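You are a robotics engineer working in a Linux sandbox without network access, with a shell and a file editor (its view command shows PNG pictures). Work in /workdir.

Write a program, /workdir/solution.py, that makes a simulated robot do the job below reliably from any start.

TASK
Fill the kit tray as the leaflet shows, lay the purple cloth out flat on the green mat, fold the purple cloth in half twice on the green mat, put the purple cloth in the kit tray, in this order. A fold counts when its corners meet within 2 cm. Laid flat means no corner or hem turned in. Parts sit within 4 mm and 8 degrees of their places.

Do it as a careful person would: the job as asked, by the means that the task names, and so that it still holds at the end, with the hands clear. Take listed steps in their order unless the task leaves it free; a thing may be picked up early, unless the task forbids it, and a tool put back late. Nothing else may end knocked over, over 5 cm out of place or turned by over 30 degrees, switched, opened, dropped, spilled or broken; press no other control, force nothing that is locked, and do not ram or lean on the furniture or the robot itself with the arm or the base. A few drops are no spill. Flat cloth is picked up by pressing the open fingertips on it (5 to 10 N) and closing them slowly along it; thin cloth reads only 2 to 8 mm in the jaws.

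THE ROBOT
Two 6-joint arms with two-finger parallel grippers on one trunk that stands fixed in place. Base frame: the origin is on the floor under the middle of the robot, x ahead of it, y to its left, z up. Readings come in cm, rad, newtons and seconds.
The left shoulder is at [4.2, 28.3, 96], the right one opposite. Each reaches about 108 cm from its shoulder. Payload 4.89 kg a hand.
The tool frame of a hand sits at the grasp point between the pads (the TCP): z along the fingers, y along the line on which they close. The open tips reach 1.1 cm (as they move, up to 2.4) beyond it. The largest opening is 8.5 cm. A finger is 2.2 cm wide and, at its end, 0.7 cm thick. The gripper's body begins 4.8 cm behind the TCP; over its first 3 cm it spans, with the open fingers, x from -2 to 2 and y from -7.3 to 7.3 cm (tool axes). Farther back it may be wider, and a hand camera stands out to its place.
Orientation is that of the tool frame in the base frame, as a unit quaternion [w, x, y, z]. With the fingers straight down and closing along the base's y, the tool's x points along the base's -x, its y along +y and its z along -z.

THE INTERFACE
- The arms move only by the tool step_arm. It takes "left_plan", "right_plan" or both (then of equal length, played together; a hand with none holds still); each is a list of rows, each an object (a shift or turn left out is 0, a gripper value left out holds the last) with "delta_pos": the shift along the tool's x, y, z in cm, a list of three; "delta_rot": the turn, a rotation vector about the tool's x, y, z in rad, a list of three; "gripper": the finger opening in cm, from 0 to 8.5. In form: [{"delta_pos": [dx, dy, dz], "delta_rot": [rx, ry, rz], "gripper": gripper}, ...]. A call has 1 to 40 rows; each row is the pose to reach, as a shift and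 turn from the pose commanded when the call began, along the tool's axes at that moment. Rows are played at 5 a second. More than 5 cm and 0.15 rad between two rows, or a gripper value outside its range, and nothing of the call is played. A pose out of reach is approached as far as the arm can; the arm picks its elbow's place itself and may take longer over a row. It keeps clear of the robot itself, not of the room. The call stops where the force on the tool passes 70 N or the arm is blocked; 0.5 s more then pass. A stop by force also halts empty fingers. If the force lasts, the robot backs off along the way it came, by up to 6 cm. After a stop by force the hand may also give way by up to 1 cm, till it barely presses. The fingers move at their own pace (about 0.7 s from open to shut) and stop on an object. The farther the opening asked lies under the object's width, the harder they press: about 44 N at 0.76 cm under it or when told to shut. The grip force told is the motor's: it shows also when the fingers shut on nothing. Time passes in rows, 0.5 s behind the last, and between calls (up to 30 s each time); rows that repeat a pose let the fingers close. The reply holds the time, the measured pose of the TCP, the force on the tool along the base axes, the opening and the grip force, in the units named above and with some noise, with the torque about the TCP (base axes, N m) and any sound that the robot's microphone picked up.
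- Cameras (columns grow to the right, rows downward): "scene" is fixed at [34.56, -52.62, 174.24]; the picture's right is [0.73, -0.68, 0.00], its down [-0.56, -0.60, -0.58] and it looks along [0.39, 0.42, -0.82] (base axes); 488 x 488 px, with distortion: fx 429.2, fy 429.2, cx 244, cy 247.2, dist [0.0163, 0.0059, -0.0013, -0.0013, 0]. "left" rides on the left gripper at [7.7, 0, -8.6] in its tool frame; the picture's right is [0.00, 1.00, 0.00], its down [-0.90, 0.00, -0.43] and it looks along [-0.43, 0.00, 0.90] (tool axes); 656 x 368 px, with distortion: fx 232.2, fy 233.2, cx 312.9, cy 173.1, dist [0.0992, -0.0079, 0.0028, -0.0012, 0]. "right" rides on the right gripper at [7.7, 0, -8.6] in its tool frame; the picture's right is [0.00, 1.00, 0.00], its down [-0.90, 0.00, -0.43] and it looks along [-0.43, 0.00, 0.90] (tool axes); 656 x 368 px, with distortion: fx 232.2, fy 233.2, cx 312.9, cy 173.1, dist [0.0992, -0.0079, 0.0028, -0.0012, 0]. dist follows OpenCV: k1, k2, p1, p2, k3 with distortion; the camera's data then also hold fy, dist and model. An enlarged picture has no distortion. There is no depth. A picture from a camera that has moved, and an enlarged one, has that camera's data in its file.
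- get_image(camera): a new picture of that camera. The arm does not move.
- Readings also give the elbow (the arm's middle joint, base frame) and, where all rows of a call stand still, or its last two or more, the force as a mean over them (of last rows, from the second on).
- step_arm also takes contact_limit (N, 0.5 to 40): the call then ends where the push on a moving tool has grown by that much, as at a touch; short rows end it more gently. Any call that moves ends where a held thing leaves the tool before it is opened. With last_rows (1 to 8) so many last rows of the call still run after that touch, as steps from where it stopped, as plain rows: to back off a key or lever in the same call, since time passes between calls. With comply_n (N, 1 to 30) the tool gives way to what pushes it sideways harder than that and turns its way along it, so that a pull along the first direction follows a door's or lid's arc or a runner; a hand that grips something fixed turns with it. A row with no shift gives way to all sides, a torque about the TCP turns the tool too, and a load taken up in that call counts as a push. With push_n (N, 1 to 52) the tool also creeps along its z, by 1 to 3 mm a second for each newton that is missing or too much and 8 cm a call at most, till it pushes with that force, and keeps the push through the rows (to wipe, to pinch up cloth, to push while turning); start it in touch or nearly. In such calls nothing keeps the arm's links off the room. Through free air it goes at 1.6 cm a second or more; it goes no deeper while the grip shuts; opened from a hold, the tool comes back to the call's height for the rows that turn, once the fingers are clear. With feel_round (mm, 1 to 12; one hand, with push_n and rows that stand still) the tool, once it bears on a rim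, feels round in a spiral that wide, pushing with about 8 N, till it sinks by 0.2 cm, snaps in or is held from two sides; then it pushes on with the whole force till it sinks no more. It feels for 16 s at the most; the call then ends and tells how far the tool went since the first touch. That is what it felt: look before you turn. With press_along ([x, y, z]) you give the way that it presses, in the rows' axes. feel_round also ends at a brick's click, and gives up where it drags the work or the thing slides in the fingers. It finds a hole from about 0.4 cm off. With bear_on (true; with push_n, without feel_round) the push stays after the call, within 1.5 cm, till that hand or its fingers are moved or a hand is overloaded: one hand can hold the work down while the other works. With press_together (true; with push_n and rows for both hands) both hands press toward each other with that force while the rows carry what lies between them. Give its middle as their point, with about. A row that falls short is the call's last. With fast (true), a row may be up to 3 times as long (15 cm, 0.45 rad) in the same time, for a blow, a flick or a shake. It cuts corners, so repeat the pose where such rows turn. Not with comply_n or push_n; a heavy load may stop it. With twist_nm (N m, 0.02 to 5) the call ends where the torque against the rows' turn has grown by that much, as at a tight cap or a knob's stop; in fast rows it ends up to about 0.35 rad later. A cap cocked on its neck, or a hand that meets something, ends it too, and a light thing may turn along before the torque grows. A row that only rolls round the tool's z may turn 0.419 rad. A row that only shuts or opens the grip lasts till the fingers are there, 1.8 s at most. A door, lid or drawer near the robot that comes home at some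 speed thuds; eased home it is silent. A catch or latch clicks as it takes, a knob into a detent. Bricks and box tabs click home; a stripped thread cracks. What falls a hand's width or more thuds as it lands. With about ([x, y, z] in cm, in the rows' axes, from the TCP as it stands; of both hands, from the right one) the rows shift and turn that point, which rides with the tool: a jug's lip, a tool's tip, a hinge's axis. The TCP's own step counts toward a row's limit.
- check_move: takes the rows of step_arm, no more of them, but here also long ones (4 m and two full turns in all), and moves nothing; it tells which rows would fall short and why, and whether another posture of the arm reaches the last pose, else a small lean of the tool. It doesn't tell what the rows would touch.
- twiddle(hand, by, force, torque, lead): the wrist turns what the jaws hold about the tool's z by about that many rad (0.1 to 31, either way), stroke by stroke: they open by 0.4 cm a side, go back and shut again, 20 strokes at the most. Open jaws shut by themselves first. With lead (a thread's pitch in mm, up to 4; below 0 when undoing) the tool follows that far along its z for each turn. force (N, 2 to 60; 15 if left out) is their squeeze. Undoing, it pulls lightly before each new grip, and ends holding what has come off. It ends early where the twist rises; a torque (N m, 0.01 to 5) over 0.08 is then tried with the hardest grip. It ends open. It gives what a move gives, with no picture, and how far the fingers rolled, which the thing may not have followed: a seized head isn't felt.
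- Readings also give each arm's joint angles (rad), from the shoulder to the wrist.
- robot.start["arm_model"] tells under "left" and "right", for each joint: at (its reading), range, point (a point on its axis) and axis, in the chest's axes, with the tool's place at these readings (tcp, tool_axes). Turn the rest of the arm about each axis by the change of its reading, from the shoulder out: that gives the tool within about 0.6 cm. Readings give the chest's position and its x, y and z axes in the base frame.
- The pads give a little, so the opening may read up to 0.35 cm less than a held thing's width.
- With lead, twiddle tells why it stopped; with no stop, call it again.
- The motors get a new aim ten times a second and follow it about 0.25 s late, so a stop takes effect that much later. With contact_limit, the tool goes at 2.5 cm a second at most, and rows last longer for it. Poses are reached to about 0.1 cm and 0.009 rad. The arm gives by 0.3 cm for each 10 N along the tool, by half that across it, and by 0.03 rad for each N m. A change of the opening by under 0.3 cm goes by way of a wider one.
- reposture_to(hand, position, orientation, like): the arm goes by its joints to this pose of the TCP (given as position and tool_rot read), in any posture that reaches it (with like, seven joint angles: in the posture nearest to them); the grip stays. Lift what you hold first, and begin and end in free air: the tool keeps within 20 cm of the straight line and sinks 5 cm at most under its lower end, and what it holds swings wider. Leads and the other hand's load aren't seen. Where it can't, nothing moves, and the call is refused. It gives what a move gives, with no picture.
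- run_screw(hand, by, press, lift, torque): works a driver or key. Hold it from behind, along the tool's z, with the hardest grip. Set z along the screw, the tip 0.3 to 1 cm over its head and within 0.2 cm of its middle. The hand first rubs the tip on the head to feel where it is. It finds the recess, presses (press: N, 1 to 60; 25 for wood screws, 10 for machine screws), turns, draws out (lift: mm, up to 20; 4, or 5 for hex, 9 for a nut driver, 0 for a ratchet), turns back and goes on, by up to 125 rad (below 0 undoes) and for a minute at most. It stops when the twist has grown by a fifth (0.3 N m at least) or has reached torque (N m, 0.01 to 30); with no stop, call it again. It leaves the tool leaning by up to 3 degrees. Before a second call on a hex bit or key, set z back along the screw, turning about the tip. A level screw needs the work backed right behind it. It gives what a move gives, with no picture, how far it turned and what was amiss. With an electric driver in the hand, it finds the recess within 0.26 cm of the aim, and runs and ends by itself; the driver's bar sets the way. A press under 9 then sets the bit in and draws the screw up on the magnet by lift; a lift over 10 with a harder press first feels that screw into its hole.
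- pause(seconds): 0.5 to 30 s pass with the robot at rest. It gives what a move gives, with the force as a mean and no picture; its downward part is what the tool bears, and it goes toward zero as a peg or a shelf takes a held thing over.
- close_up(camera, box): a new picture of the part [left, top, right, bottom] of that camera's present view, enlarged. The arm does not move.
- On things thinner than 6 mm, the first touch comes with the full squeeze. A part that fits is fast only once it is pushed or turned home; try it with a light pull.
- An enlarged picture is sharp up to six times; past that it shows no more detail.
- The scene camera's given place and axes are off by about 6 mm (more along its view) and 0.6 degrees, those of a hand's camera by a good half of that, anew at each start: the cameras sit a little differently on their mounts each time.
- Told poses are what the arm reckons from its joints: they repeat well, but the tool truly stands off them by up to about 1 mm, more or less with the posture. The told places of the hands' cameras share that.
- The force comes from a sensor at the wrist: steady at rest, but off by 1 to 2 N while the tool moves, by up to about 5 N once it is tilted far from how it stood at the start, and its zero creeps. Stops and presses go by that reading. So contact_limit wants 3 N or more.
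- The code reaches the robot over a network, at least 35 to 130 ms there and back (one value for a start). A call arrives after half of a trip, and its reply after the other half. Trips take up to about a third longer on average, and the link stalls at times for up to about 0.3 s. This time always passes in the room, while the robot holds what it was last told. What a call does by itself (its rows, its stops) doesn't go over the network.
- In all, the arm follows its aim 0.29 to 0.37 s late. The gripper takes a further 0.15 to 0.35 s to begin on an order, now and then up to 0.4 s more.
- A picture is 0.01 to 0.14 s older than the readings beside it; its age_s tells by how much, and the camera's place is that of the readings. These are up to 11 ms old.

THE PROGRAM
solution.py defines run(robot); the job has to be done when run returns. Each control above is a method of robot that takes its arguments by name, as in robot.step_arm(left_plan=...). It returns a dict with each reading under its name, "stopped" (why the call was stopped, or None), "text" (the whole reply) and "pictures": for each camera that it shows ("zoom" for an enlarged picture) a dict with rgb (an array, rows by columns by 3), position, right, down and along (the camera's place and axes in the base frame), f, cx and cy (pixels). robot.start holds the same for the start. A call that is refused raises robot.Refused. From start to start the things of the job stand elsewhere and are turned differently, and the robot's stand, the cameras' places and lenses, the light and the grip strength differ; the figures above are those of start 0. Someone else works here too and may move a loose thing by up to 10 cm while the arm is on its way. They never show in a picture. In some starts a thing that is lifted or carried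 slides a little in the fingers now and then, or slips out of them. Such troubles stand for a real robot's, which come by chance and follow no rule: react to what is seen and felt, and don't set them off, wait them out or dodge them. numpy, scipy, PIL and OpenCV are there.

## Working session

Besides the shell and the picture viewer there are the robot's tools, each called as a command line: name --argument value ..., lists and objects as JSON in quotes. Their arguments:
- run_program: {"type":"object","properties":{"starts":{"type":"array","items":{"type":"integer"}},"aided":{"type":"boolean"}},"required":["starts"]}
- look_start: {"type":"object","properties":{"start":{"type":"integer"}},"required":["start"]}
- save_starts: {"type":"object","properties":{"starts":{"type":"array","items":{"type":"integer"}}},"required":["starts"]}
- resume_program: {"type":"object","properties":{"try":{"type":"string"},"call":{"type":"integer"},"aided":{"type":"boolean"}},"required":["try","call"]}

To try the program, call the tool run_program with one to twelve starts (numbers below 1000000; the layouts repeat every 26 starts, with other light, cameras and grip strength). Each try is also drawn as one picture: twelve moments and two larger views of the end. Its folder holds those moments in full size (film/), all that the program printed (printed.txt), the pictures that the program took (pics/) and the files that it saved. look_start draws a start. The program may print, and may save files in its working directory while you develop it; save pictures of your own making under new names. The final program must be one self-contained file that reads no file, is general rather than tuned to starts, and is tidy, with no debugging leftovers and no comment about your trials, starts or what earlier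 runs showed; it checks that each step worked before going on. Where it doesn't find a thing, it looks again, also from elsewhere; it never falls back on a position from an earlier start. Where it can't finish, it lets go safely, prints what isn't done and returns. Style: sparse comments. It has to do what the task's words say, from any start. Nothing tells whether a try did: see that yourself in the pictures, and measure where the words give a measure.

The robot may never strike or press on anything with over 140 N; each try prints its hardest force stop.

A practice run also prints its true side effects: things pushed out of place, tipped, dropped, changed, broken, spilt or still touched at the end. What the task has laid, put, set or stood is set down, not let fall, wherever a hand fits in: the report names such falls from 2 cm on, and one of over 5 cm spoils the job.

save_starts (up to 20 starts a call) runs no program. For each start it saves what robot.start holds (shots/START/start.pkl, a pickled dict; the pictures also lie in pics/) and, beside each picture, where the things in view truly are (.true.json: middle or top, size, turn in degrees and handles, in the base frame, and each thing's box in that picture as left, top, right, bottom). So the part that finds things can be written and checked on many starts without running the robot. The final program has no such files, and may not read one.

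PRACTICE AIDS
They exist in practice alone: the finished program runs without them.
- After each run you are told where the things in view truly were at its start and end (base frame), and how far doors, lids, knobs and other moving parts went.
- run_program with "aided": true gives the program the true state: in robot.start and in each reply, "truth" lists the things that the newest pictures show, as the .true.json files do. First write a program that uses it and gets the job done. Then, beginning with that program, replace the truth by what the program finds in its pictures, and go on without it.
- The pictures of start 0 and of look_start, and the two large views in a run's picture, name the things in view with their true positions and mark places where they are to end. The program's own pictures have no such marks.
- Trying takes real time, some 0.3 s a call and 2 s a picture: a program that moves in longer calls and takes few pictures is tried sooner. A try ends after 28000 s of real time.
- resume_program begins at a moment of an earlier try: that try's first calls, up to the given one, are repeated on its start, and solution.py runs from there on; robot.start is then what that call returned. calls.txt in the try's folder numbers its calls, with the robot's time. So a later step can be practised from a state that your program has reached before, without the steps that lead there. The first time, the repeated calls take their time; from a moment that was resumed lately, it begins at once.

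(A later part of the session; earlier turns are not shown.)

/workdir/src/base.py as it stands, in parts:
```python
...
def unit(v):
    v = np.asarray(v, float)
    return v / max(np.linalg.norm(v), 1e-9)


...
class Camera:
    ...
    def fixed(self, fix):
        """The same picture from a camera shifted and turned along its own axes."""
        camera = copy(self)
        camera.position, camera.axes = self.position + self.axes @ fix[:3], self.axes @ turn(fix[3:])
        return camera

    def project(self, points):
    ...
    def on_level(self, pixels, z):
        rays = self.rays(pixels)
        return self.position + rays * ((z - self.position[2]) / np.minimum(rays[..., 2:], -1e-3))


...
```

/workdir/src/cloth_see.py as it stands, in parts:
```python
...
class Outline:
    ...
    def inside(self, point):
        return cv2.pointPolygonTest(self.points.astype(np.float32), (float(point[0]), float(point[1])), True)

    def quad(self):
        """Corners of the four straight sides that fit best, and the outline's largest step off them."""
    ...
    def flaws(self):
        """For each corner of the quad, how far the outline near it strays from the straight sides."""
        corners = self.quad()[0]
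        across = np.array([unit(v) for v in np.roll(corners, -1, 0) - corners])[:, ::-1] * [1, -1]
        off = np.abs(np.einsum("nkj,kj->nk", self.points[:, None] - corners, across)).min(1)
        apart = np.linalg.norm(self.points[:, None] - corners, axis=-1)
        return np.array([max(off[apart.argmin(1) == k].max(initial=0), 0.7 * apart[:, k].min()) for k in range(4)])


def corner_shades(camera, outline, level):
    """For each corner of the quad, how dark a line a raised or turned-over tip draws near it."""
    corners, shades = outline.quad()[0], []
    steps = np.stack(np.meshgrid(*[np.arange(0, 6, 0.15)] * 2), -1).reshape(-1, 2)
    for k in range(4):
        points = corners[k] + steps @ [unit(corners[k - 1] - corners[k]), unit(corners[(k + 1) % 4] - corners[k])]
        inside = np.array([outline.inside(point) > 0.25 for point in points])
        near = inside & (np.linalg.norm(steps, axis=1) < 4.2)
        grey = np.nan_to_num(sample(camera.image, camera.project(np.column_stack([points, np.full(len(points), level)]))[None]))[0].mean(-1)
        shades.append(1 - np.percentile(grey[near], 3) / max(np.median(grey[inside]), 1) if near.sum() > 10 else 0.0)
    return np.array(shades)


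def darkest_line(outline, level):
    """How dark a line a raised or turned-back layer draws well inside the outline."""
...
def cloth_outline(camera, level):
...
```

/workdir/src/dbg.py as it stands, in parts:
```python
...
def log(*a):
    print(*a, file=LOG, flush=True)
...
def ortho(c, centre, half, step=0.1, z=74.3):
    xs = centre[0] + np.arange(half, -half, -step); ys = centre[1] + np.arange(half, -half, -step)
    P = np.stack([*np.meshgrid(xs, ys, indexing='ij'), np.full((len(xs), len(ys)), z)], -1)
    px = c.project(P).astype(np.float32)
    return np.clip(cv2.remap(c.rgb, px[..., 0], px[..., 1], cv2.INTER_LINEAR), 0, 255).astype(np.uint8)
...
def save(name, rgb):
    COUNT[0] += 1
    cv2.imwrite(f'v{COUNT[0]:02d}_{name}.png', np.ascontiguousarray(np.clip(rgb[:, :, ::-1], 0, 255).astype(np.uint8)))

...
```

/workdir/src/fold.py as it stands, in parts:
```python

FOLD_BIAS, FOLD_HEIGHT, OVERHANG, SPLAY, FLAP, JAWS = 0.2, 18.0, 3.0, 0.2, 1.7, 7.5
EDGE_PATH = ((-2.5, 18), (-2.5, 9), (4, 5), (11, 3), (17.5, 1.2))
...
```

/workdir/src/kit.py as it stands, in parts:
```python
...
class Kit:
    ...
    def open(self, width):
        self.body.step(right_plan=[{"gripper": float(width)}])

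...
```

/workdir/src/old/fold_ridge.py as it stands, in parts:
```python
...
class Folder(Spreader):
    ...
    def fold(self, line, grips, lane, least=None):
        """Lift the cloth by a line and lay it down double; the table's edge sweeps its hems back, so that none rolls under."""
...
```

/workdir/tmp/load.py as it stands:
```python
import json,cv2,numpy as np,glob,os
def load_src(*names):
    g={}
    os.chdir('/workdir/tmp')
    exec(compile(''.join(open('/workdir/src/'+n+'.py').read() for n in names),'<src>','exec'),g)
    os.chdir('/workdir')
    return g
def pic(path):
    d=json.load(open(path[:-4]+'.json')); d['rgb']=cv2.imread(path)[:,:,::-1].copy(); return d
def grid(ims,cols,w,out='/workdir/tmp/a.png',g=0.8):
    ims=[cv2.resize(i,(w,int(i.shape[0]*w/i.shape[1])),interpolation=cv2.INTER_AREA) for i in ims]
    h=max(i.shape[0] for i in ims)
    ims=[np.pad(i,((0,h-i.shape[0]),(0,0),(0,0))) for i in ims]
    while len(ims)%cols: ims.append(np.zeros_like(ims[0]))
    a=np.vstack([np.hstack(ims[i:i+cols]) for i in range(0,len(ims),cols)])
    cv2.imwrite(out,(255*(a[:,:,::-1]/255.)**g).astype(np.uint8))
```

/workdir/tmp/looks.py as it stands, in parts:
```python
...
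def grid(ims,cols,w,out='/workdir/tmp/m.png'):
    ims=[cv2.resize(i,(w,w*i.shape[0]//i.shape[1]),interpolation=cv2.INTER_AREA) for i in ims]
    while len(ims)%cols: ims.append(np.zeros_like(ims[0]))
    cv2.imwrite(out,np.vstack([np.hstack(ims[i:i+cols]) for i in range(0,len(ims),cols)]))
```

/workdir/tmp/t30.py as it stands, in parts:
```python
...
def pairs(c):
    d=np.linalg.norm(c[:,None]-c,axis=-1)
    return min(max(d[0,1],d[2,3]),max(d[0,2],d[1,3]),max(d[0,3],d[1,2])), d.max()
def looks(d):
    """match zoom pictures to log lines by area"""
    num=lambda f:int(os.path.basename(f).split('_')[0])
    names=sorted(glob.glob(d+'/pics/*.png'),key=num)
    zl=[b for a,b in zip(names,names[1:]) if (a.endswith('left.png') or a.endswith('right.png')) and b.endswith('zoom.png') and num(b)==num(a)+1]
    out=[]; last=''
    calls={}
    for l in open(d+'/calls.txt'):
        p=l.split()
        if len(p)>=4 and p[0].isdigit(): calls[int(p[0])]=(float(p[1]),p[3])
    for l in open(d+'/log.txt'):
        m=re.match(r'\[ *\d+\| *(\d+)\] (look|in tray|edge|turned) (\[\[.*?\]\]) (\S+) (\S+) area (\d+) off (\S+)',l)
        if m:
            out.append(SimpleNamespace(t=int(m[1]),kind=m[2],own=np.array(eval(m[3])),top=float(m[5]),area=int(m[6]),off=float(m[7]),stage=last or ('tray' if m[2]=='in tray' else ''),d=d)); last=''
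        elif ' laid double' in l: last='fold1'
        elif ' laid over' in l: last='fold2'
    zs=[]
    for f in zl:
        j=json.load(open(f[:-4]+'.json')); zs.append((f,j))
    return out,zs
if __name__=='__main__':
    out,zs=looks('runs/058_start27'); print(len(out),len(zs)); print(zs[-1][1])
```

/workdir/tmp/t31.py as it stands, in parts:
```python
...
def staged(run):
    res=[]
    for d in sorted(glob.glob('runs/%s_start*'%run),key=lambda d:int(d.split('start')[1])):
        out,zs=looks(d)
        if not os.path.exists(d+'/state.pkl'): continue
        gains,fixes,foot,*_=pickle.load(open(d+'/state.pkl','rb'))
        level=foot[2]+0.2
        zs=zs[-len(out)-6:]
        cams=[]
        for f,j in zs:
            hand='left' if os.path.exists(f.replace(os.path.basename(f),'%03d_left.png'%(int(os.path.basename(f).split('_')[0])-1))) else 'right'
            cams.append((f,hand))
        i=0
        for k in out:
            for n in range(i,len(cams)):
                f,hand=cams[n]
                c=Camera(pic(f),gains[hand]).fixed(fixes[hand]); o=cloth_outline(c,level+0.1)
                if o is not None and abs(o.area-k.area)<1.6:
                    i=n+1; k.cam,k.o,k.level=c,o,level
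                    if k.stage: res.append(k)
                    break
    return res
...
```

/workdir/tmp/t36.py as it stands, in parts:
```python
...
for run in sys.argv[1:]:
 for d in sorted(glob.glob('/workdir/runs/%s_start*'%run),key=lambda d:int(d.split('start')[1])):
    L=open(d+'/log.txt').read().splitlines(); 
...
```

View /workdir/tmp/m.png

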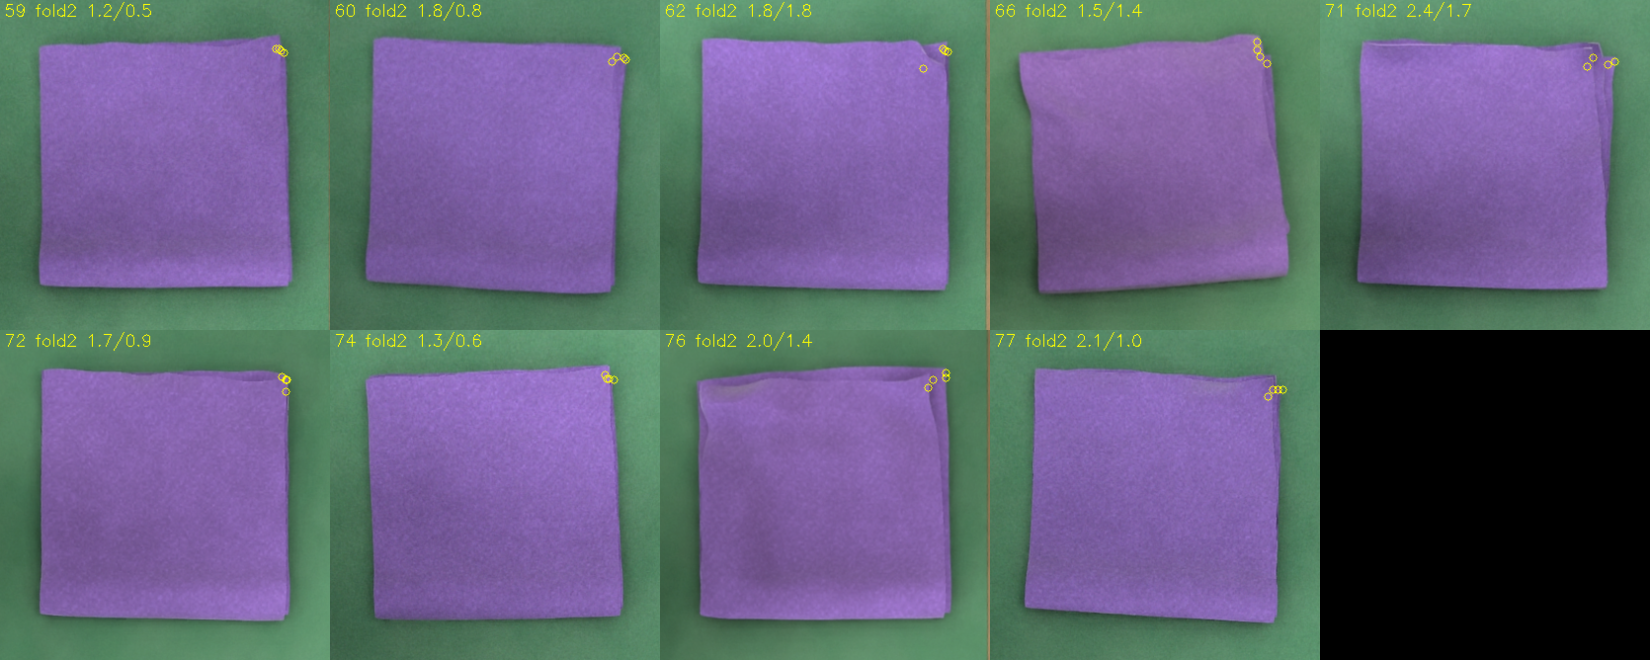

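View /workdir/tmp/m1.png

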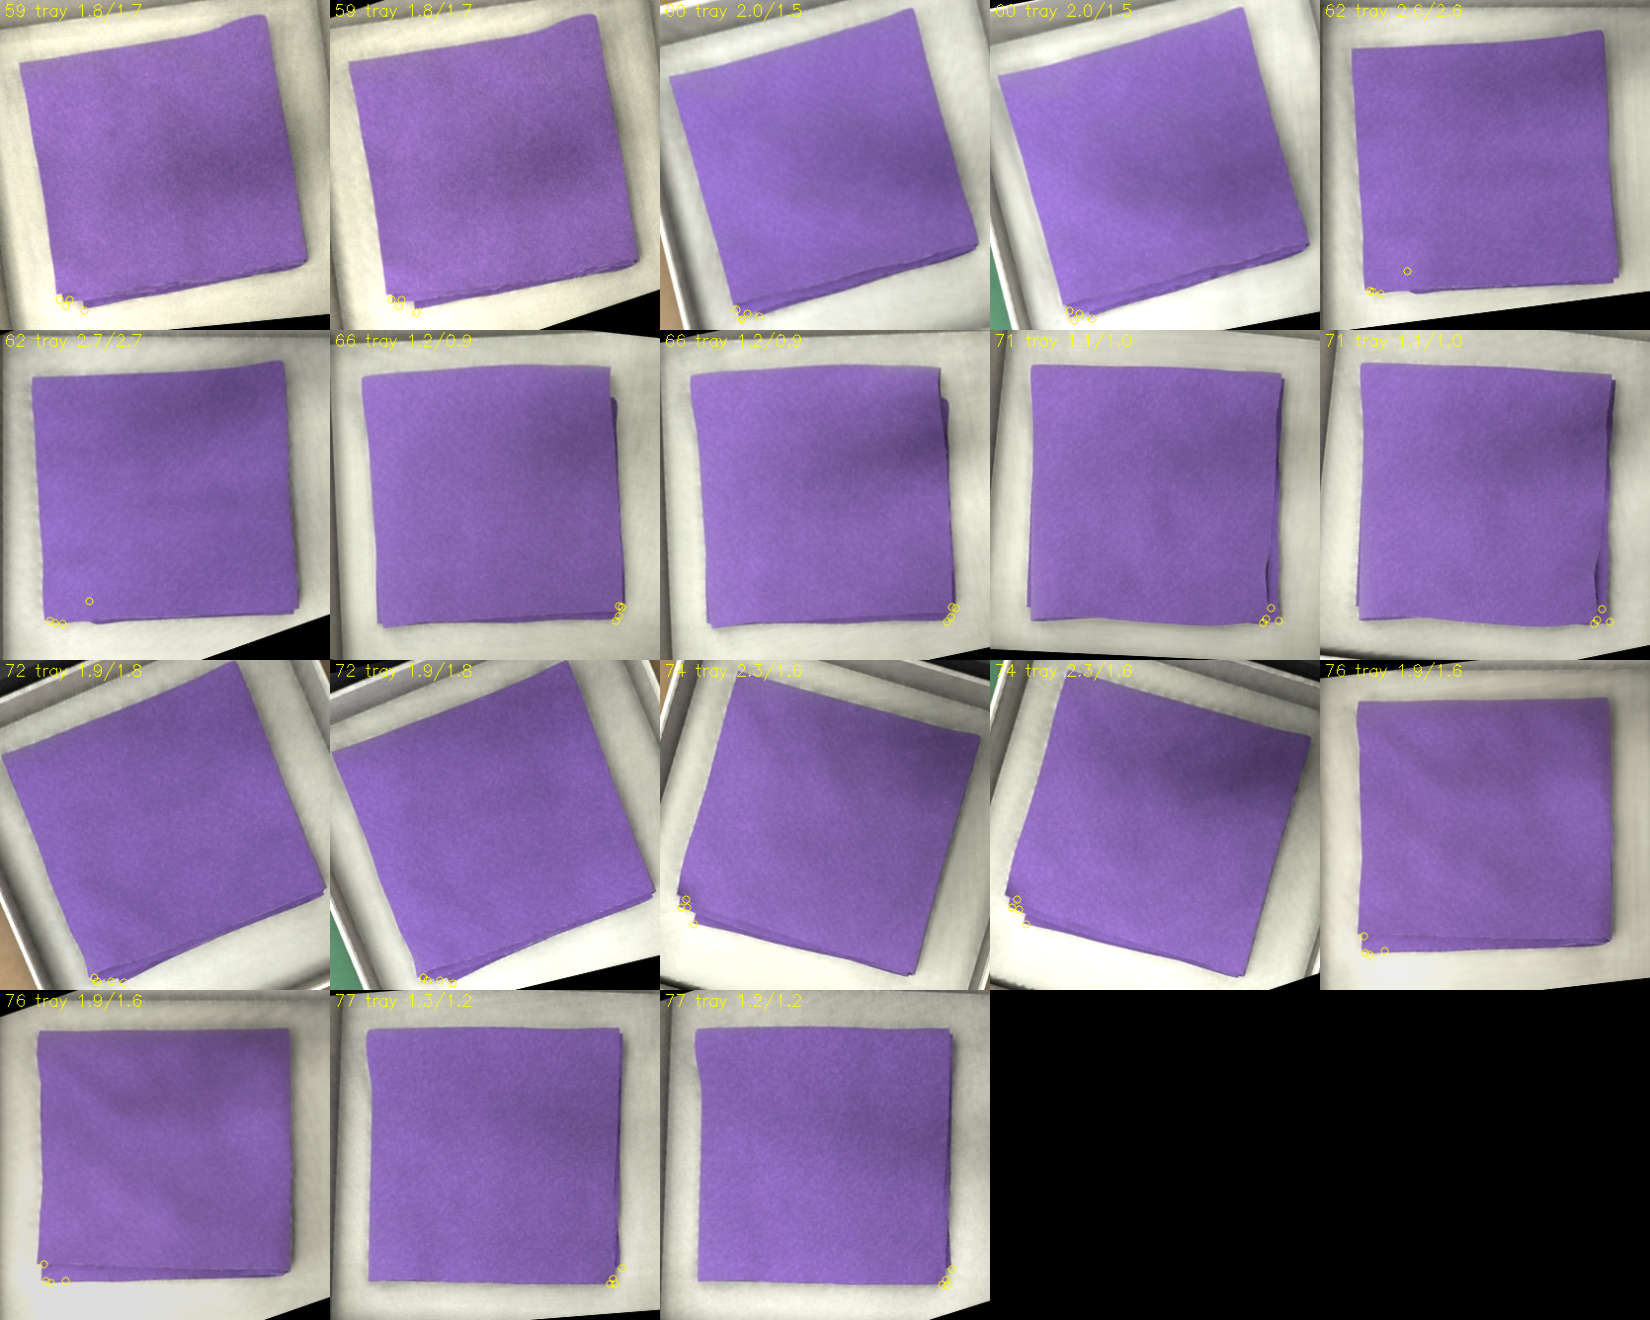

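```bash
cd /workdir; cat > tmp/t37.py <<'EOF'
import sys; sys.path.insert(0,'/workdir/tmp')
from t30 import *
import pickle
def all_looks(d):
    out,zs=looks(d)
    if not os.path.exists(d+'/state.pkl'): return []
    acts=[]
    for l in open(d+'/log.txt'):
        if re.match(r'\[ *\d+\| *(\d+)\] (look|in tray|edge|turned) \[\[',l): acts.append('')
        elif acts:
            if ' laid double' in l: acts[-1]='FOLD'
            elif ' laid over' in l: acts[-1]='FOLD2'
            elif '] laid' in l: acts[-1]={'1':'+','-1':'-'}[l.split('laid ')[1].split()[0]]+('W' if 'True' in l else 'n')
            elif '] slid' in l: acts[-1]='s'
            elif l.startswith('   op '): acts[-1]=l.split()[1]
    gains,fixes,foot,*_=pickle.load(open(d+'/state.pkl','rb')); level=foot[2]+0.2
    zs=zs[-len(out)-8:]; i=0; res=[]
    for k,a in zip(out,acts):
        k.act=a
        for n in range(i,len(zs)):
            f=zs[n][0]; hand='left' if os.path.exists(f.replace(os.path.basename(f),'%03d_left.png'%(int(os.path.basename(f).split('_')[0])-1))) else 'right'
            c=Camera(pic(f),gains[hand]).fixed(fixes[hand]); o=cloth_outline(c,level+0.1)
            if o is not None and abs(o.area-k.area)<1.6:
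                i=n+1; k.cam,k.o,k.level=c,o,level; res.append(k); break
    return res
def errors(k):
    q=k.o.quad()[0]; out=[]
    for j in range(4):
        c=k.own[np.argmin(np.linalg.norm(k.own[:,:2]-q[j],axis=1))]; out.append((np.linalg.norm(c[:2]-q[j]),c[2]-74.3))
    return np.array(out)
def view(k,half=19,step=0.1,centre=None):
    centre=k.o.centre if centre is None else centre
    im=ortho(k.cam,centre,half,step,k.level+0.1)
    f=lambda p:(int((centre[1]+half-p[1])/step),int((centre[0]+half-p[0])/step))
    for p in k.own: cv2.circle(im,f(p),5,(255,255,0),1)
    cv2.putText(im,f"{k.d.split('start')[1]} t{k.t} a{k.area} {k.act}",(4,16),0,0.55,(255,255,0),1)
    return im
if __name__=='__main__':
    ims=[]
    for run in sys.argv[1:]:
      for d in sorted(glob.glob('runs/%s_start*'%run),key=lambda d:int(d.split('start')[1])):
        L=all_looks(d)
        for k,nx in zip(L,L[1:]):
            if k.act=='FOLD':
                e=errors(k); print(d[5:],k.t,k.area,'err',np.round(e[:,0],1),'z',np.round(e[:,1],1),'flaws',np.round(k.o.flaws(),2),'shade',np.round(corner_shades(k.cam,k.o,k.level+0.1),2),'line %.2f'%darkest_line(k.o,k.level+0.1),'-> %.1f'%pairs(nx.own[:,:2])[0])
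                if run==sys.argv[1]: ims.append(view(k))
    grid(ims,4,400,'/workdir/tmp/m.png',0.75)
EOF
python3 tmp/t37.py 061 058
```

```text
061_start59 810 848 err [0.5 0.2 0.5 0.4] z [1.4 0.  0.  0. ] flaws [0.42 0.2  0.47 0.27] shade [0.18 0.01 0.03 0.04] line 0.05 -> 0.8
061_start60 495 858 err [0.3 0.4 0.2 0.6] z [0.  0.  0.8 0.1] flaws [0.18 0.36 0.32 0.45] shade [0.01 0.03 0.04 0.1 ] line 0.05 -> 0.7
061_start62 643 862 err [0.2 0.3 0.1 1.4] z [0.3 0.8 0.  0. ] flaws [0.33 0.25 0.2  0.43] shade [0.07 0.02 0.03 0.05] line 0.05 -> 1.5
061_start64 1101 855 err [0.7 0.2 0.8 0.7] z [0.  0.  0.  0.6] flaws [0.38 0.31 0.53 0.57] shade [0.03 0.03 0.03 0.05] line 0.05 -> 2.7
061_start66 569 854 err [0.6 0.6 0.7 0.4] z [1.2 0.3 0.  0.8] flaws [0.45 0.28 0.39 0.34] shade [0.11 0.01 0.01 0.06] line 0.04 -> 0.9
061_start69 458 856 err [0.3 0.2 0.7 0.3] z [0.5 0.  0.  0.3] flaws [0.13 0.19 0.6  0.44] shade [0.02 0.03 0.04 0.06] line 0.05 -> 2.8
061_start71 1186 843 err [0.5 0.6 0.8 0.4] z [0.2 0.  1.  0. ] flaws [0.4  0.45 0.36 0.33] shade [0.03 0.02 0.03 0.1 ] line 0.06 -> 1.1
061_start72 455 854 err [0.7 0.2 0.4 0.4] z [0.9 0.  0.  0.7] flaws [0.32 0.28 0.48 0.26] shade [0.04 0.01 0.07 0.02] line 0.05 -> 0.9
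061_start74 550 848 err [0.3 0.5 1.4 0.3] z [0.  0.1 1.1 0.6] flaws [0.27 0.49 0.55 0.43] shade [0.08 0.03 0.08 0.05] line 0.08 -> 0.6
061_start76 588 857 err [0.3 0.1 0.8 0.3] z [0.1 0.  0.1 0.3] flaws [0.34 0.13 0.57 0.29] shade [0.05 0.05 0.03 0.08] line 0.06 -> 1.0
061_start77 453 859 err [0.4 0.5 1.2 1. ] z [0.  0.  1.5 0. ] flaws [0.35 0.57 0.35 0.59] shade [0.03 0.04 0.06 0.09] line 0.06 -> 0.7
058_start27 407 854 err [0.3 0.3 0.6 0.1] z [0.  0.2 0.4 0.4] flaws [0.19 0.38 0.28 0.23] shade [0.06 0.04 0.02 0.04] line 0.08 -> 0.6
058_start28 852 848 err [0.3 0.2 0.3 0.3] z [0.6 0.  0.8 0. ] flaws [0.26 0.51 0.39 0.24] shade [0.03 0.02 0.02 0.06] line 0.05 -> 1.6
058_start29 838 853 err [0.4 0.3 1.5 0.4] z [0.  0.  1.9 0. ] flaws [0.37 0.21 0.25 0.33] shade [0.08 0.02 0.15 0.02] line 0.05 -> 2.3
058_start30 385 847 err [0.8 0.4 0.6 0.5] z [0. 0. 0. 0.] flaws [0.36 0.12 0.45 0.25] shade [0.1  0.02 0.03 0.02] line 0.06 -> 0.8
058_start30 761 840 err [0.2 1.3 1.8 0.4] z [0.  1.2 1.1 0.7] flaws [0.18 0.47 0.52 0.41] shade [0.02 0.05 0.06 0.1 ] line 0.06 -> 0.6
058_start32 407 853 err [0.1 0.2 0.2 0.2] z [0.  0.3 0.2 0. ] flaws [0.15 0.29 0.25 0.13] shade [0.02 0.02 0.02 0.05] line 0.05 -> 0.4
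058_start32 720 854 err [0.2 0.2 0.4 0.3] z [0.  0.  0.7 0.3] flaws [0.12 0.2  0.41 0.44] shade [0.07 0.02 0.03 0.03] line 0.05 -> 0.6
058_start32 1104 846 err [0.5 0.4 0.1 0.2] z [0.  0.4 0.  0. ] flaws [0.26 0.26 0.18 0.33] shade [0.04 0.03 0.02 0.02] line 0.06 -> 1.2
058_start35 641 865 err [0.3 0.4 0.5 0.7] z [0. 0. 0. 0.] flaws [0.24 0.42 0.41 0.48] shade [0.06 0.01 0.03 0.02] line 0.04 -> 0.8
058_start37 491 845 err [0.4 0.5 0.9 0.6] z [0.2 0.  0.6 0. ] flaws [0.2  0.26 0.54 0.37] shade [0.04 0.02 0.02 0.02] line 0.06 -> 0.6
058_start37 1020 859 err [0.2 0.1 0.4 0.7] z [0.7 0.  0.7 0.7] flaws [0.19 0.15 0.46 0.47] shade [0.03 0.01 0.01 0.05] line 0.05 -> 1.9
058_start39 801 842 err [0.2 0.2 0.4 1.8] z [1.1 0.5 0.  0. ] flaws [0.35 0.31 0.27 0.49] shade [0.05 0.03 0.02 0.03] line 0.10 -> 1.0
058_start41 474 858 err [0.1 0.2 0.4 0.2] z [0.  0.  0.3 0. ] flaws [0.15 0.17 0.54 0.38] shade [0.01 0.02 0.02 0.06] line 0.05 -> 0.5
058_start42 469 857 err [0.4 0.6 0.4 0.5] z [0.  0.9 0.  0.5] flaws [0.38 0.54 0.4  0.39] shade [0.08 0.08 0.03 0.02] line 0.05 -> 1.1
058_start44 640 864 err [0.2 0.3 0.7 0.2] z [0. 0. 0. 0.] flaws [0.14 0.26 0.51 0.2 ] shade [0.01 0.03 0.04 0.06] line 0.05 -> 0.8
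058_start47 763 854 err [0.2 0.1 1.2 0.5] z [0.1 0.7 1.7 1.4] flaws [0.22 0.54 0.33 0.42] shade [0.07 0.08 0.12 0.07] line 0.05 -> 0.8
```

View /workdir/tmp/m.png

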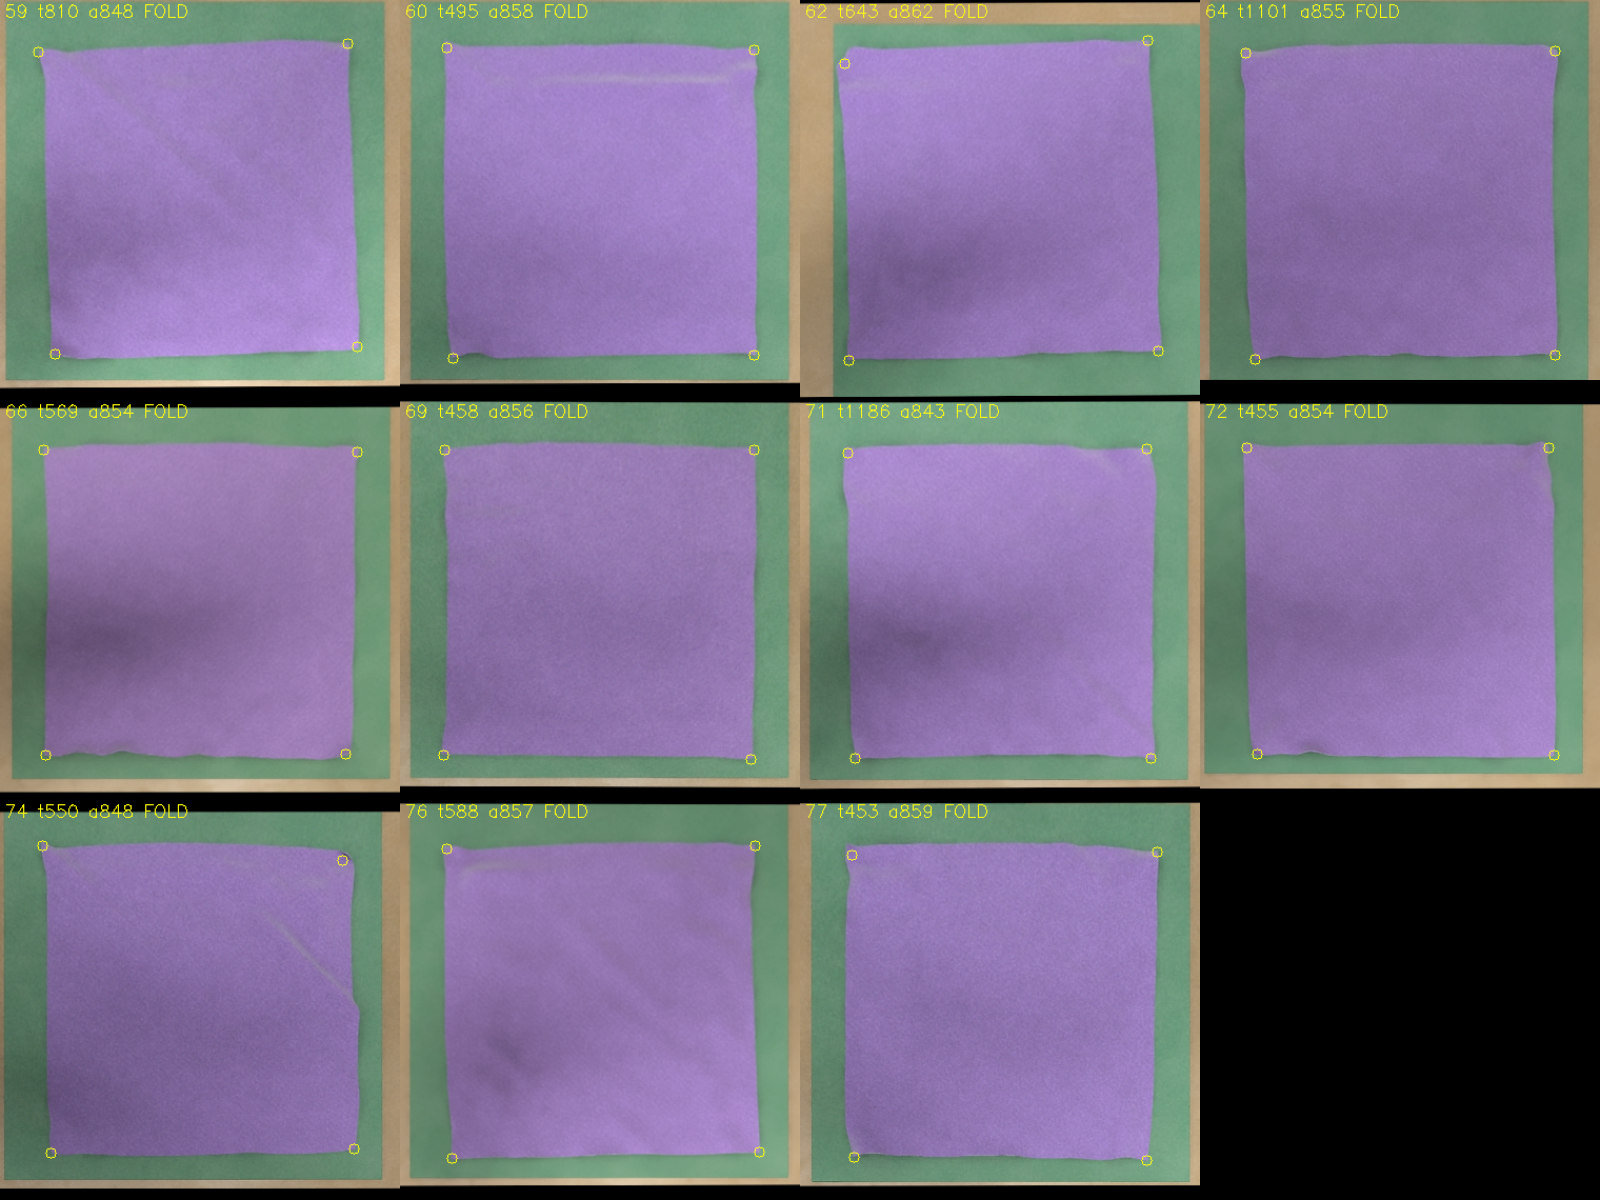

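```bash
cd /workdir; cat > tmp/t38.py <<'EOF'
import sys; sys.path.insert(0,'/workdir/tmp')
from t37 import *
def blunt(o):
    corners=o.quad()[0]; out=[]
    for k in range(4):
        i=np.argmax(o.points@unit(corners[k]-corners.mean(0)))
        part=np.roll(o.points,25-i,0)
        lines=[cv2.fitLine(part[s].astype(np.float32),cv2.DIST_L2,0,0.01,0.01).ravel().astype(float) for s in (np.s_[0:16],np.s_[35:51])]
        a,b=lines
        steps=np.linalg.lstsq(np.column_stack([a[:2],-b[:2]]),b[2:]-a[2:],rcond=None)[0]
        c=a[2:]+steps[0]*a[:2]
        ang=lambda s: np.degrees(np.arccos(unit(part[25-s]-part[25])@unit(part[25+s]-part[25])))
        out.append((-o.inside(c),ang(6),ang(10),ang(15),*o.points[i]))
    return np.array(out)
if __name__=='__main__':
  rows=[]; ims=[]
  for run in ('061','058'):
    for d in sorted(glob.glob('runs/%s_start*'%run),key=lambda d:int(d.split('start')[1])):
        for k in all_looks(d):
            if k.area>820 and k.own[:,2].min()>73.9 and k.o.quad()[1]<1.5:
                B=blunt(k.o); own=k.cam.on_level(k.cam.project(k.own),k.level+0.1)[:,:2]; F=k.o.flaws(); S=corner_shades(k.cam,k.o,k.level+0.1)
                for j in range(4):
                    dist=np.linalg.norm(own-B[j,4:],axis=1); n=dist.argmin()
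                    rows.append((dist[n],k.own[n,2]-74.3,*B[j,:4],F[j],S[j]))
                    if F[j]<0.75 and (dist[n]>0.7 or B[j,2]>108):
                        im=ortho(k.cam,B[j,4:],3,0.03,k.level+0.1)
                        cv2.circle(im,(int((B[j,5]+3-own[n,1])/.03),int((B[j,4]+3-own[n,0])/.03)),4,(255,255,0),1)
                        cv2.putText(im,'%.1f z%.1f a%d f%.2f'%(dist[n],k.own[n,2]-74.3,B[j,2],F[j]),(2,14),0,0.5,(255,255,255),1); ims.append((dist[n],im))
  rows=np.array(rows); np.save('tmp/blunt.npy',rows); np.set_printoptions(suppress=True,linewidth=200)
  ok=rows[rows[:,0]<0.6]; print(len(rows),len(ok)); print(np.round(np.percentile(ok,[50,90,97,100],axis=0),2))
  bad=rows[(rows[:,0]>=0.6)&(rows[:,6]<0.9)]; print(np.round(bad[np.argsort(bad[:,0])],2))
  grid([im for _,im in sorted(ims,key=lambda x:x[0])][:48],8,200,'/workdir/tmp/m.png',0.75)
EOF
python3 tmp/t38.py
```

```text
260 224
[[  0.22   0.     0.14 107.81 100.2   96.45   0.33   0.03]
 [  0.31   0.8    0.41 124.17 112.72 107.31   0.62   0.09]
 [  0.36   1.56   0.61 132.17 121.72 116.31   0.91   0.13]
 [  0.53   2.2    0.87 153.47 144.08 132.44   1.12   0.35]]
[[  0.66   0.    -0.04 119.72  97.11  90.77   0.48   0.07]
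 [  0.71   1.1    0.82 164.23 156.2  143.75   0.52   0.06]
 [  0.83   0.     0.29 133.54 118.99 111.18   0.62   0.04]
 [  1.12   1.3    0.04 144.12 136.46 133.76   0.78   0.35]
 [  1.26   0.     0.38 147.76 139.07 139.82   0.76   0.07]
 [  1.27   0.    -0.03 130.58 128.59 131.59   0.84   0.02]
 [  1.37   0.     0.39 145.59 136.   135.05   0.43   0.05]
 [  1.41   0.     0.16 110.49  98.73  86.79   0.49   0.03]
 [  1.47   0.    -0.01 134.41 129.52 129.51   0.8    0.02]
 [  1.47   0.    -0.01 138.25 133.88 132.95   0.9    0.02]
 [  1.48   0.     0.   143.12 136.44 135.48   0.89   0.03]
 [  1.58   0.     0.27 121.76 111.36 104.03   0.53   0.01]
 [  1.76   0.     0.32 116.82 111.83 104.12   0.61   0.02]]
```

View /workdir/tmp/m.png

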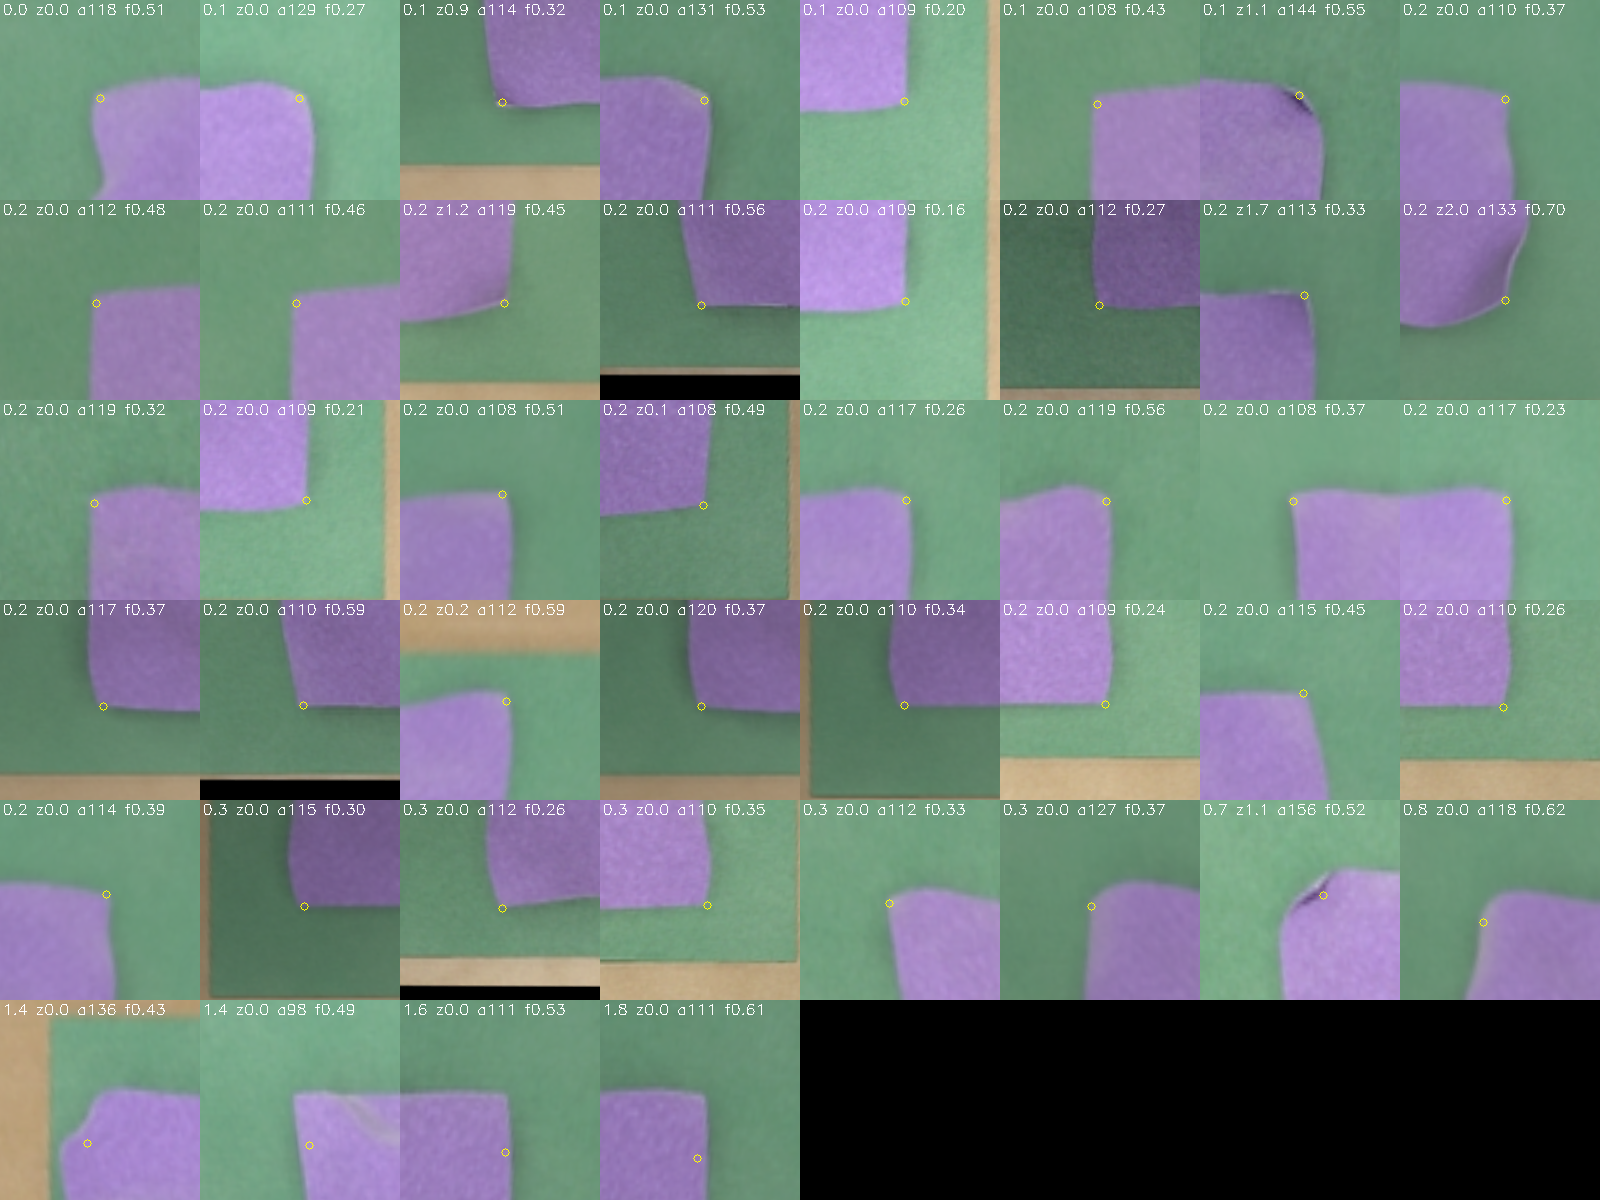

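```bash
cd /workdir; python3 - <<'EOF'
p='src/cloth_see.py'; s=open(p).read()
old=s[s.index('        """For each corner of the quad, how far the outline near it strays'):s.index('def corner_shades')]
new='''        """For each corner of the quad, how far the outline near it strays from the straight sides, or how blunt it is."""
        corners = self.quad()[0]
        across = np.array([unit(v) for v in np.roll(corners, -1, 0) - corners])[:, ::-1] * [1, -1]
        off = np.abs(np.einsum("nkj,kj->nk", self.points[:, None] - corners, across)).min(1)
        apart = np.linalg.norm(self.points[:, None] - corners, axis=-1)
        tips = [self.points.take(i + np.array([-10, 0, 10]), 0, mode="wrap") for i in (self.points @ (corners - self.centre).T).argmax(0)]
        blunt = [np.arccos(np.clip(unit(before - tip) @ unit(after - tip), -1, 1)) - np.pi / 2 for before, tip, after in tips]
        return np.array([max(off[apart.argmin(1) == k].max(initial=0), 0.7 * apart[:, k].min(), blunt[k]) for k in range(4)])


'''
open(p,'w').write(s.replace(old,new))
p='src/fold.py'; s=open(p).read()
open(p,'w').write(s.replace('0.2, 18.0, 3.0, 0.2, 1.7, 7.5','0.2, 18.0, 3.0, 0.2, 1.45, 7.5'))
EOF
for s in 64 69; do echo == $s; grep -n -B3 -A4 "ironed" runs/061_start$s/log.txt | cut -c1-260 | awk '/look/{print} /ironed/{print}' | head -24; grep -B4 -A2 "laid double" runs/061_start$s/log.txt | cut -c1-330; done
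```

```text
== 64
128-[ 1156|  559] look [[70.4, 26.5, 74.3], [95.9, 24.6, 74.7], [97.3, -2.0, 74.3], [70.7, -2.3, 74.3]] 0.95 75.7 area 833 off 1.32 sides [28.86, 29.18, 29.08, 28.66] flaws [0.22, 0.21, 1.13, 1.32] 
130:[ 1179|  571] ironed [-44.  28.]  | r p[98.3, 0.0, 76.5] F[-0.1, 2.7, 5.6] o6.7 g2.9
132:[ 1201|  582] ironed [45.  7.]  | l p[97.7, 24.0, 76.2] F[-1.1, -0.8, 6.4] o6.7 g2.7
134-[ 1213|  590] look [[70.4, 26.5, 74.3], [96.6, 24.3, 74.4], [97.7, -2.1, 74.3], [71.1, -2.5, 74.3]] 0.95 75.7 area 832 off 1.39 sides [29.44, 29.44, 28.19, 28.37] flaws [0.24, 0.21, 0.53, 1.39] 
168-[ 1606|  758] look [[70.3, -2.6, 74.3], [70.6, 26.2, 74.3], [99.1, 23.3, 74.3], [99.7, -2.0, 74.3]] 0.95 75.9 area 839 off 1.37 sides [29.69, 28.17, 28.61, 29.64] flaws [0.2, 1.08, 1.38, 0.59] 
170:[ 1632|  770] ironed [-46.  22.]  | r p[96.6, 0.1, 76.3] F[-1.4, 1.2, 3.7] o6.77 g0.0
172:[ 1666|  781] ironed [43. 11.]  | l p[98.5, 23.9, 76.2] F[-0.8, -1.4, 6.0] o6.77 g2.2
174-[ 1696|  791] look [[69.4, -17.1, 60.7], [73.5, -4.0, 74.3], [76.7, -20.2, 74.1], [70.1, -33.3, 74.4]] 0.39 77.4 area 340 off 2.55 sides [23.63, 16.86, 30.45, 13.86] flaws [1.55, 1.84, 2.11, 2.25] 
176-[ 1768|  814] look [[79.3, 7.2, 74.3], [101.5, 24.2, 74.3], [103.9, 8.5, 74.3], [92.1, -8.7, 74.1]] 0.52 78.2 area 454 off 1.73 sides [29.85, 21.81, 23.45, 17.12] flaws [1.02, 0.89, 1.22, 2.41] 
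[ 2707| 1101] look [[70.8, -3.4, 74.3], [70.4, 25.1, 74.3], [99.5, 26.0, 74.9], [99.7, -3.4, 74.3]] 0.98 75.3 area 855 off 0.57 sides [29.36, 29.0, 29.44, 29.26] flaws [0.38, 0.31, 0.53, 0.57] 
[ 2732| 1117] pinched [[-90.0, 0.0], [90.0, 0.0]]  | l p[85.2, 23.8, 78.4] F[0.1, 0.2, -0.1] o0.25 g28.8 | r p[85.5, -0.9, 78.5] F[0.3, 0.3, -0.2] o0.25 g28.7
[ 2743| 1120] carry | STOP row 5 (left hand): touch | l p[85.3, 24.4, 94.6] F[0.4, -1.7, 0.3] o0.25 g28.3 | r p[85.3, -1.5, 94.7] F[0.3, 2.1, 0.1] o0.25 g28.3
[ 2743| 1120] hanging 1.27 [[84.6, -3.3, 78.9], [86.3, 22.8, 80.6], [85.7, 25.9, 79.4], [84.6, -3.1, 79.7]] | STOP row 5 (left hand): touch | l p[85.3, 24.4, 94.6] F[0.4, -1.7, 0.3] o0.25 g28.3 | r p[85.3, -1.5, 94.7] F[0.3, 2.1, 0.1] o0.25 g28.3
[ 2766| 1127] laid double  | l p[83.2, 24.3, 77.8] F[-0.3, 0.6, 0.9] o0.25 g29.2 | r p[83.4, -1.3, 77.7] F[0.0, -0.1, 0.7] o0.25 g28.8
[ 2784| 1138] look [[70.1, -3.3, 74.5], [71.4, 23.5, 74.6], [70.6, 26.1, 74.7], [70.4, -3.4, 74.4]] 0.51 76.1 area 442 off 0.42 sides [14.65, 29.81, 14.96, 29.98] flaws [0.42, 0.23, 0.18, 0.17] 
   folded 1 0.42 [-0.15  0.17  0.22  0.39] 0.16
== 69
188-[ 1910|  817] look [[94.9, 21.1, 74.3], [94.6, -8.5, 74.3], [65.6, -8.3, 74.3], [67.9, 17.5, 74.3]] 0.98 75.4 area 848 off 1.42 sides [28.51, 29.4, 29.54, 29.37] flaws [0.42, 0.52, 0.32, 1.41] 
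190:[ 1933|  826] ironed [136.   2.]  | l p[68.2, 18.5, 76.0] F[0.9, -1.1, 4.1] o6.64 g0.1
192-[ 1951|  832] look [[77.9, 23.3, 74.3], [87.1, -3.4, 74.3], [59.5, 6.4, 73.9], [66.2, 12.3, 74.3]] 0.52 79.5 area 447 off 3.38 sides [27.73, 19.93, 16.97, 31.7] flaws [1.23, 0.25, 4.12, 1.17] 
194-[ 1989|  848] look [[89.6, 20.8, 74.3], [96.3, -5.9, 74.3], [69.5, 5.1, 74.4], [74.6, 11.0, 74.3]] 0.52 78.3 area 439 off 1.9 sides [28.89, 32.97, 16.09, 13.42] flaws [2.41, 1.22, 0.55, 1.36] 
233-[ 2748| 1081] look [[66.7, -10.1, 75.0], [90.8, -6.9, 75.2], [94.8, 20.6, 74.4], [66.3, 18.0, 75.4]] 0.94 76.3 area 820 off 2.13 sides [29.82, 29.7, 29.12, 26.61] flaws [0.76, 0.74, 2.16, 0.31] 
235:[ 2767| 1092] ironed [138.   2.]  | l p[67.7, 17.1, 76.1] F[0.7, -1.0, 4.9] o6.71 g1.5
237:[ 2788| 1103] ironed [-130.    2.]  | l p[68.9, -8.2, 76.1] F[0.3, 1.8, 5.6] o6.75 g2.0
239:[ 2821| 1119] ironed [-38.  12.]  | r p[93.7, -4.0, 76.2] F[-1.6, 2.9, 6.8] o6.75 g3.1
241-[ 2834| 1126] look [[66.9, -10.3, 74.8], [93.3, -8.3, 74.8], [94.8, 20.6, 74.4], [65.7, 18.7, 75.2]] 0.96 76.0 area 833 off 1.75 sides [29.86, 29.49, 28.5, 28.02] flaws [0.23, 0.2, 1.75, 0.28] 
266-[ 3117| 1237] look [[94.9, -8.3, 74.9], [93.4, 17.8, 75.3], [65.8, 21.5, 74.3], [66.3, -6.9, 75.3]] 0.95 75.9 area 836 off 1.74 sides [29.06, 30.28, 29.32, 27.63] flaws [0.61, 0.93, 1.69, 0.25] 
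268:[ 3135| 1246] ironed [-136.    2.]  | l p[67.8, -5.6, 76.1] F[1.0, 1.8, 4.6] o6.69 g1.9
270:[ 3157| 1260] ironed [-42.  12.]  | r p[94.1, -5.8, 76.3] F[-0.1, 1.0, 5.2] o6.71 g2.4
272:[ 3179| 1271] ironed [48.  2.]  | l p[91.4, 19.0, 76.0] F[0.0, -0.7, 7.5] o6.49 g1.2
274-[ 3194| 1280] look [[99.6, -1.7, 75.0], [97.5, 23.9, 75.1], [72.1, 28.5, 74.1], [70.4, -0.8, 75.1]] 0.91 75.7 area 805 off 1.56 sides [29.65, 30.27, 28.26, 26.1] flaws [0.43, 0.74, 1.34, 0.29] 
[  799|  458] look [[65.7, 21.3, 74.6], [65.3, -7.9, 74.8], [94.7, -8.2, 74.3], [94.7, 21.2, 74.3]] 0.98 75.0 area 856 off 0.6 sides [28.97, 29.33, 29.23, 29.53] flaws [0.13, 0.19, 0.6, 0.44] 
[  838|  476] pinched [[-91.0, 0.0], [89.0, 0.0]]  | l p[80.4, 18.8, 78.4] F[-0.3, 0.4, -0.4] o0.24 g21.0 | r p[80.0, -6.0, 78.5] F[0.4, 0.8, 0.8] o0.24 g18.2
[  850|  479] carry | STOP row 4 (right hand): touch | l p[80.4, 19.3, 94.5] F[0.0, -1.8, 0.3] o0.24 g21.7 | r p[80.0, -6.6, 94.5] F[0.6, 3.1, 0.5] o0.24 g17.7
[  850|  479] hanging 1.1 [[80.4, 21.3, 78.7], [78.6, -8.2, 78.9], [80.1, -9.2, 80.8], [80.8, 20.2, 78.9]] | STOP row 4 (right hand): touch | l p[80.4, 19.3, 94.5] F[0.0, -1.8, 0.3] o0.24 g21.7 | r p[80.0, -6.6, 94.5] F[0.6, 3.1, 0.5] o0.24 g17.7
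[  871|  486] laid double  | l p[78.6, 19.1, 77.7] F[0.2, 0.2, 0.5] o0.24 g21.7 | r p[78.4, -6.2, 77.7] F[0.9, 0.4, 0.6] o0.24 g18.1
[  884|  497] look [[65.4, 21.3, 74.6], [65.5, -8.3, 74.9], [68.1, -9.4, 74.4], [65.7, 20.2, 74.3]] 0.5 77.0 area 444 off 0.93 sides [14.89, 30.69, 14.57, 29.89] flaws [0.23, 0.91, 0.44, 0.19] 
   folded 1 0.95 [-0.23  0.1   0.26  1.09] 0.06
```

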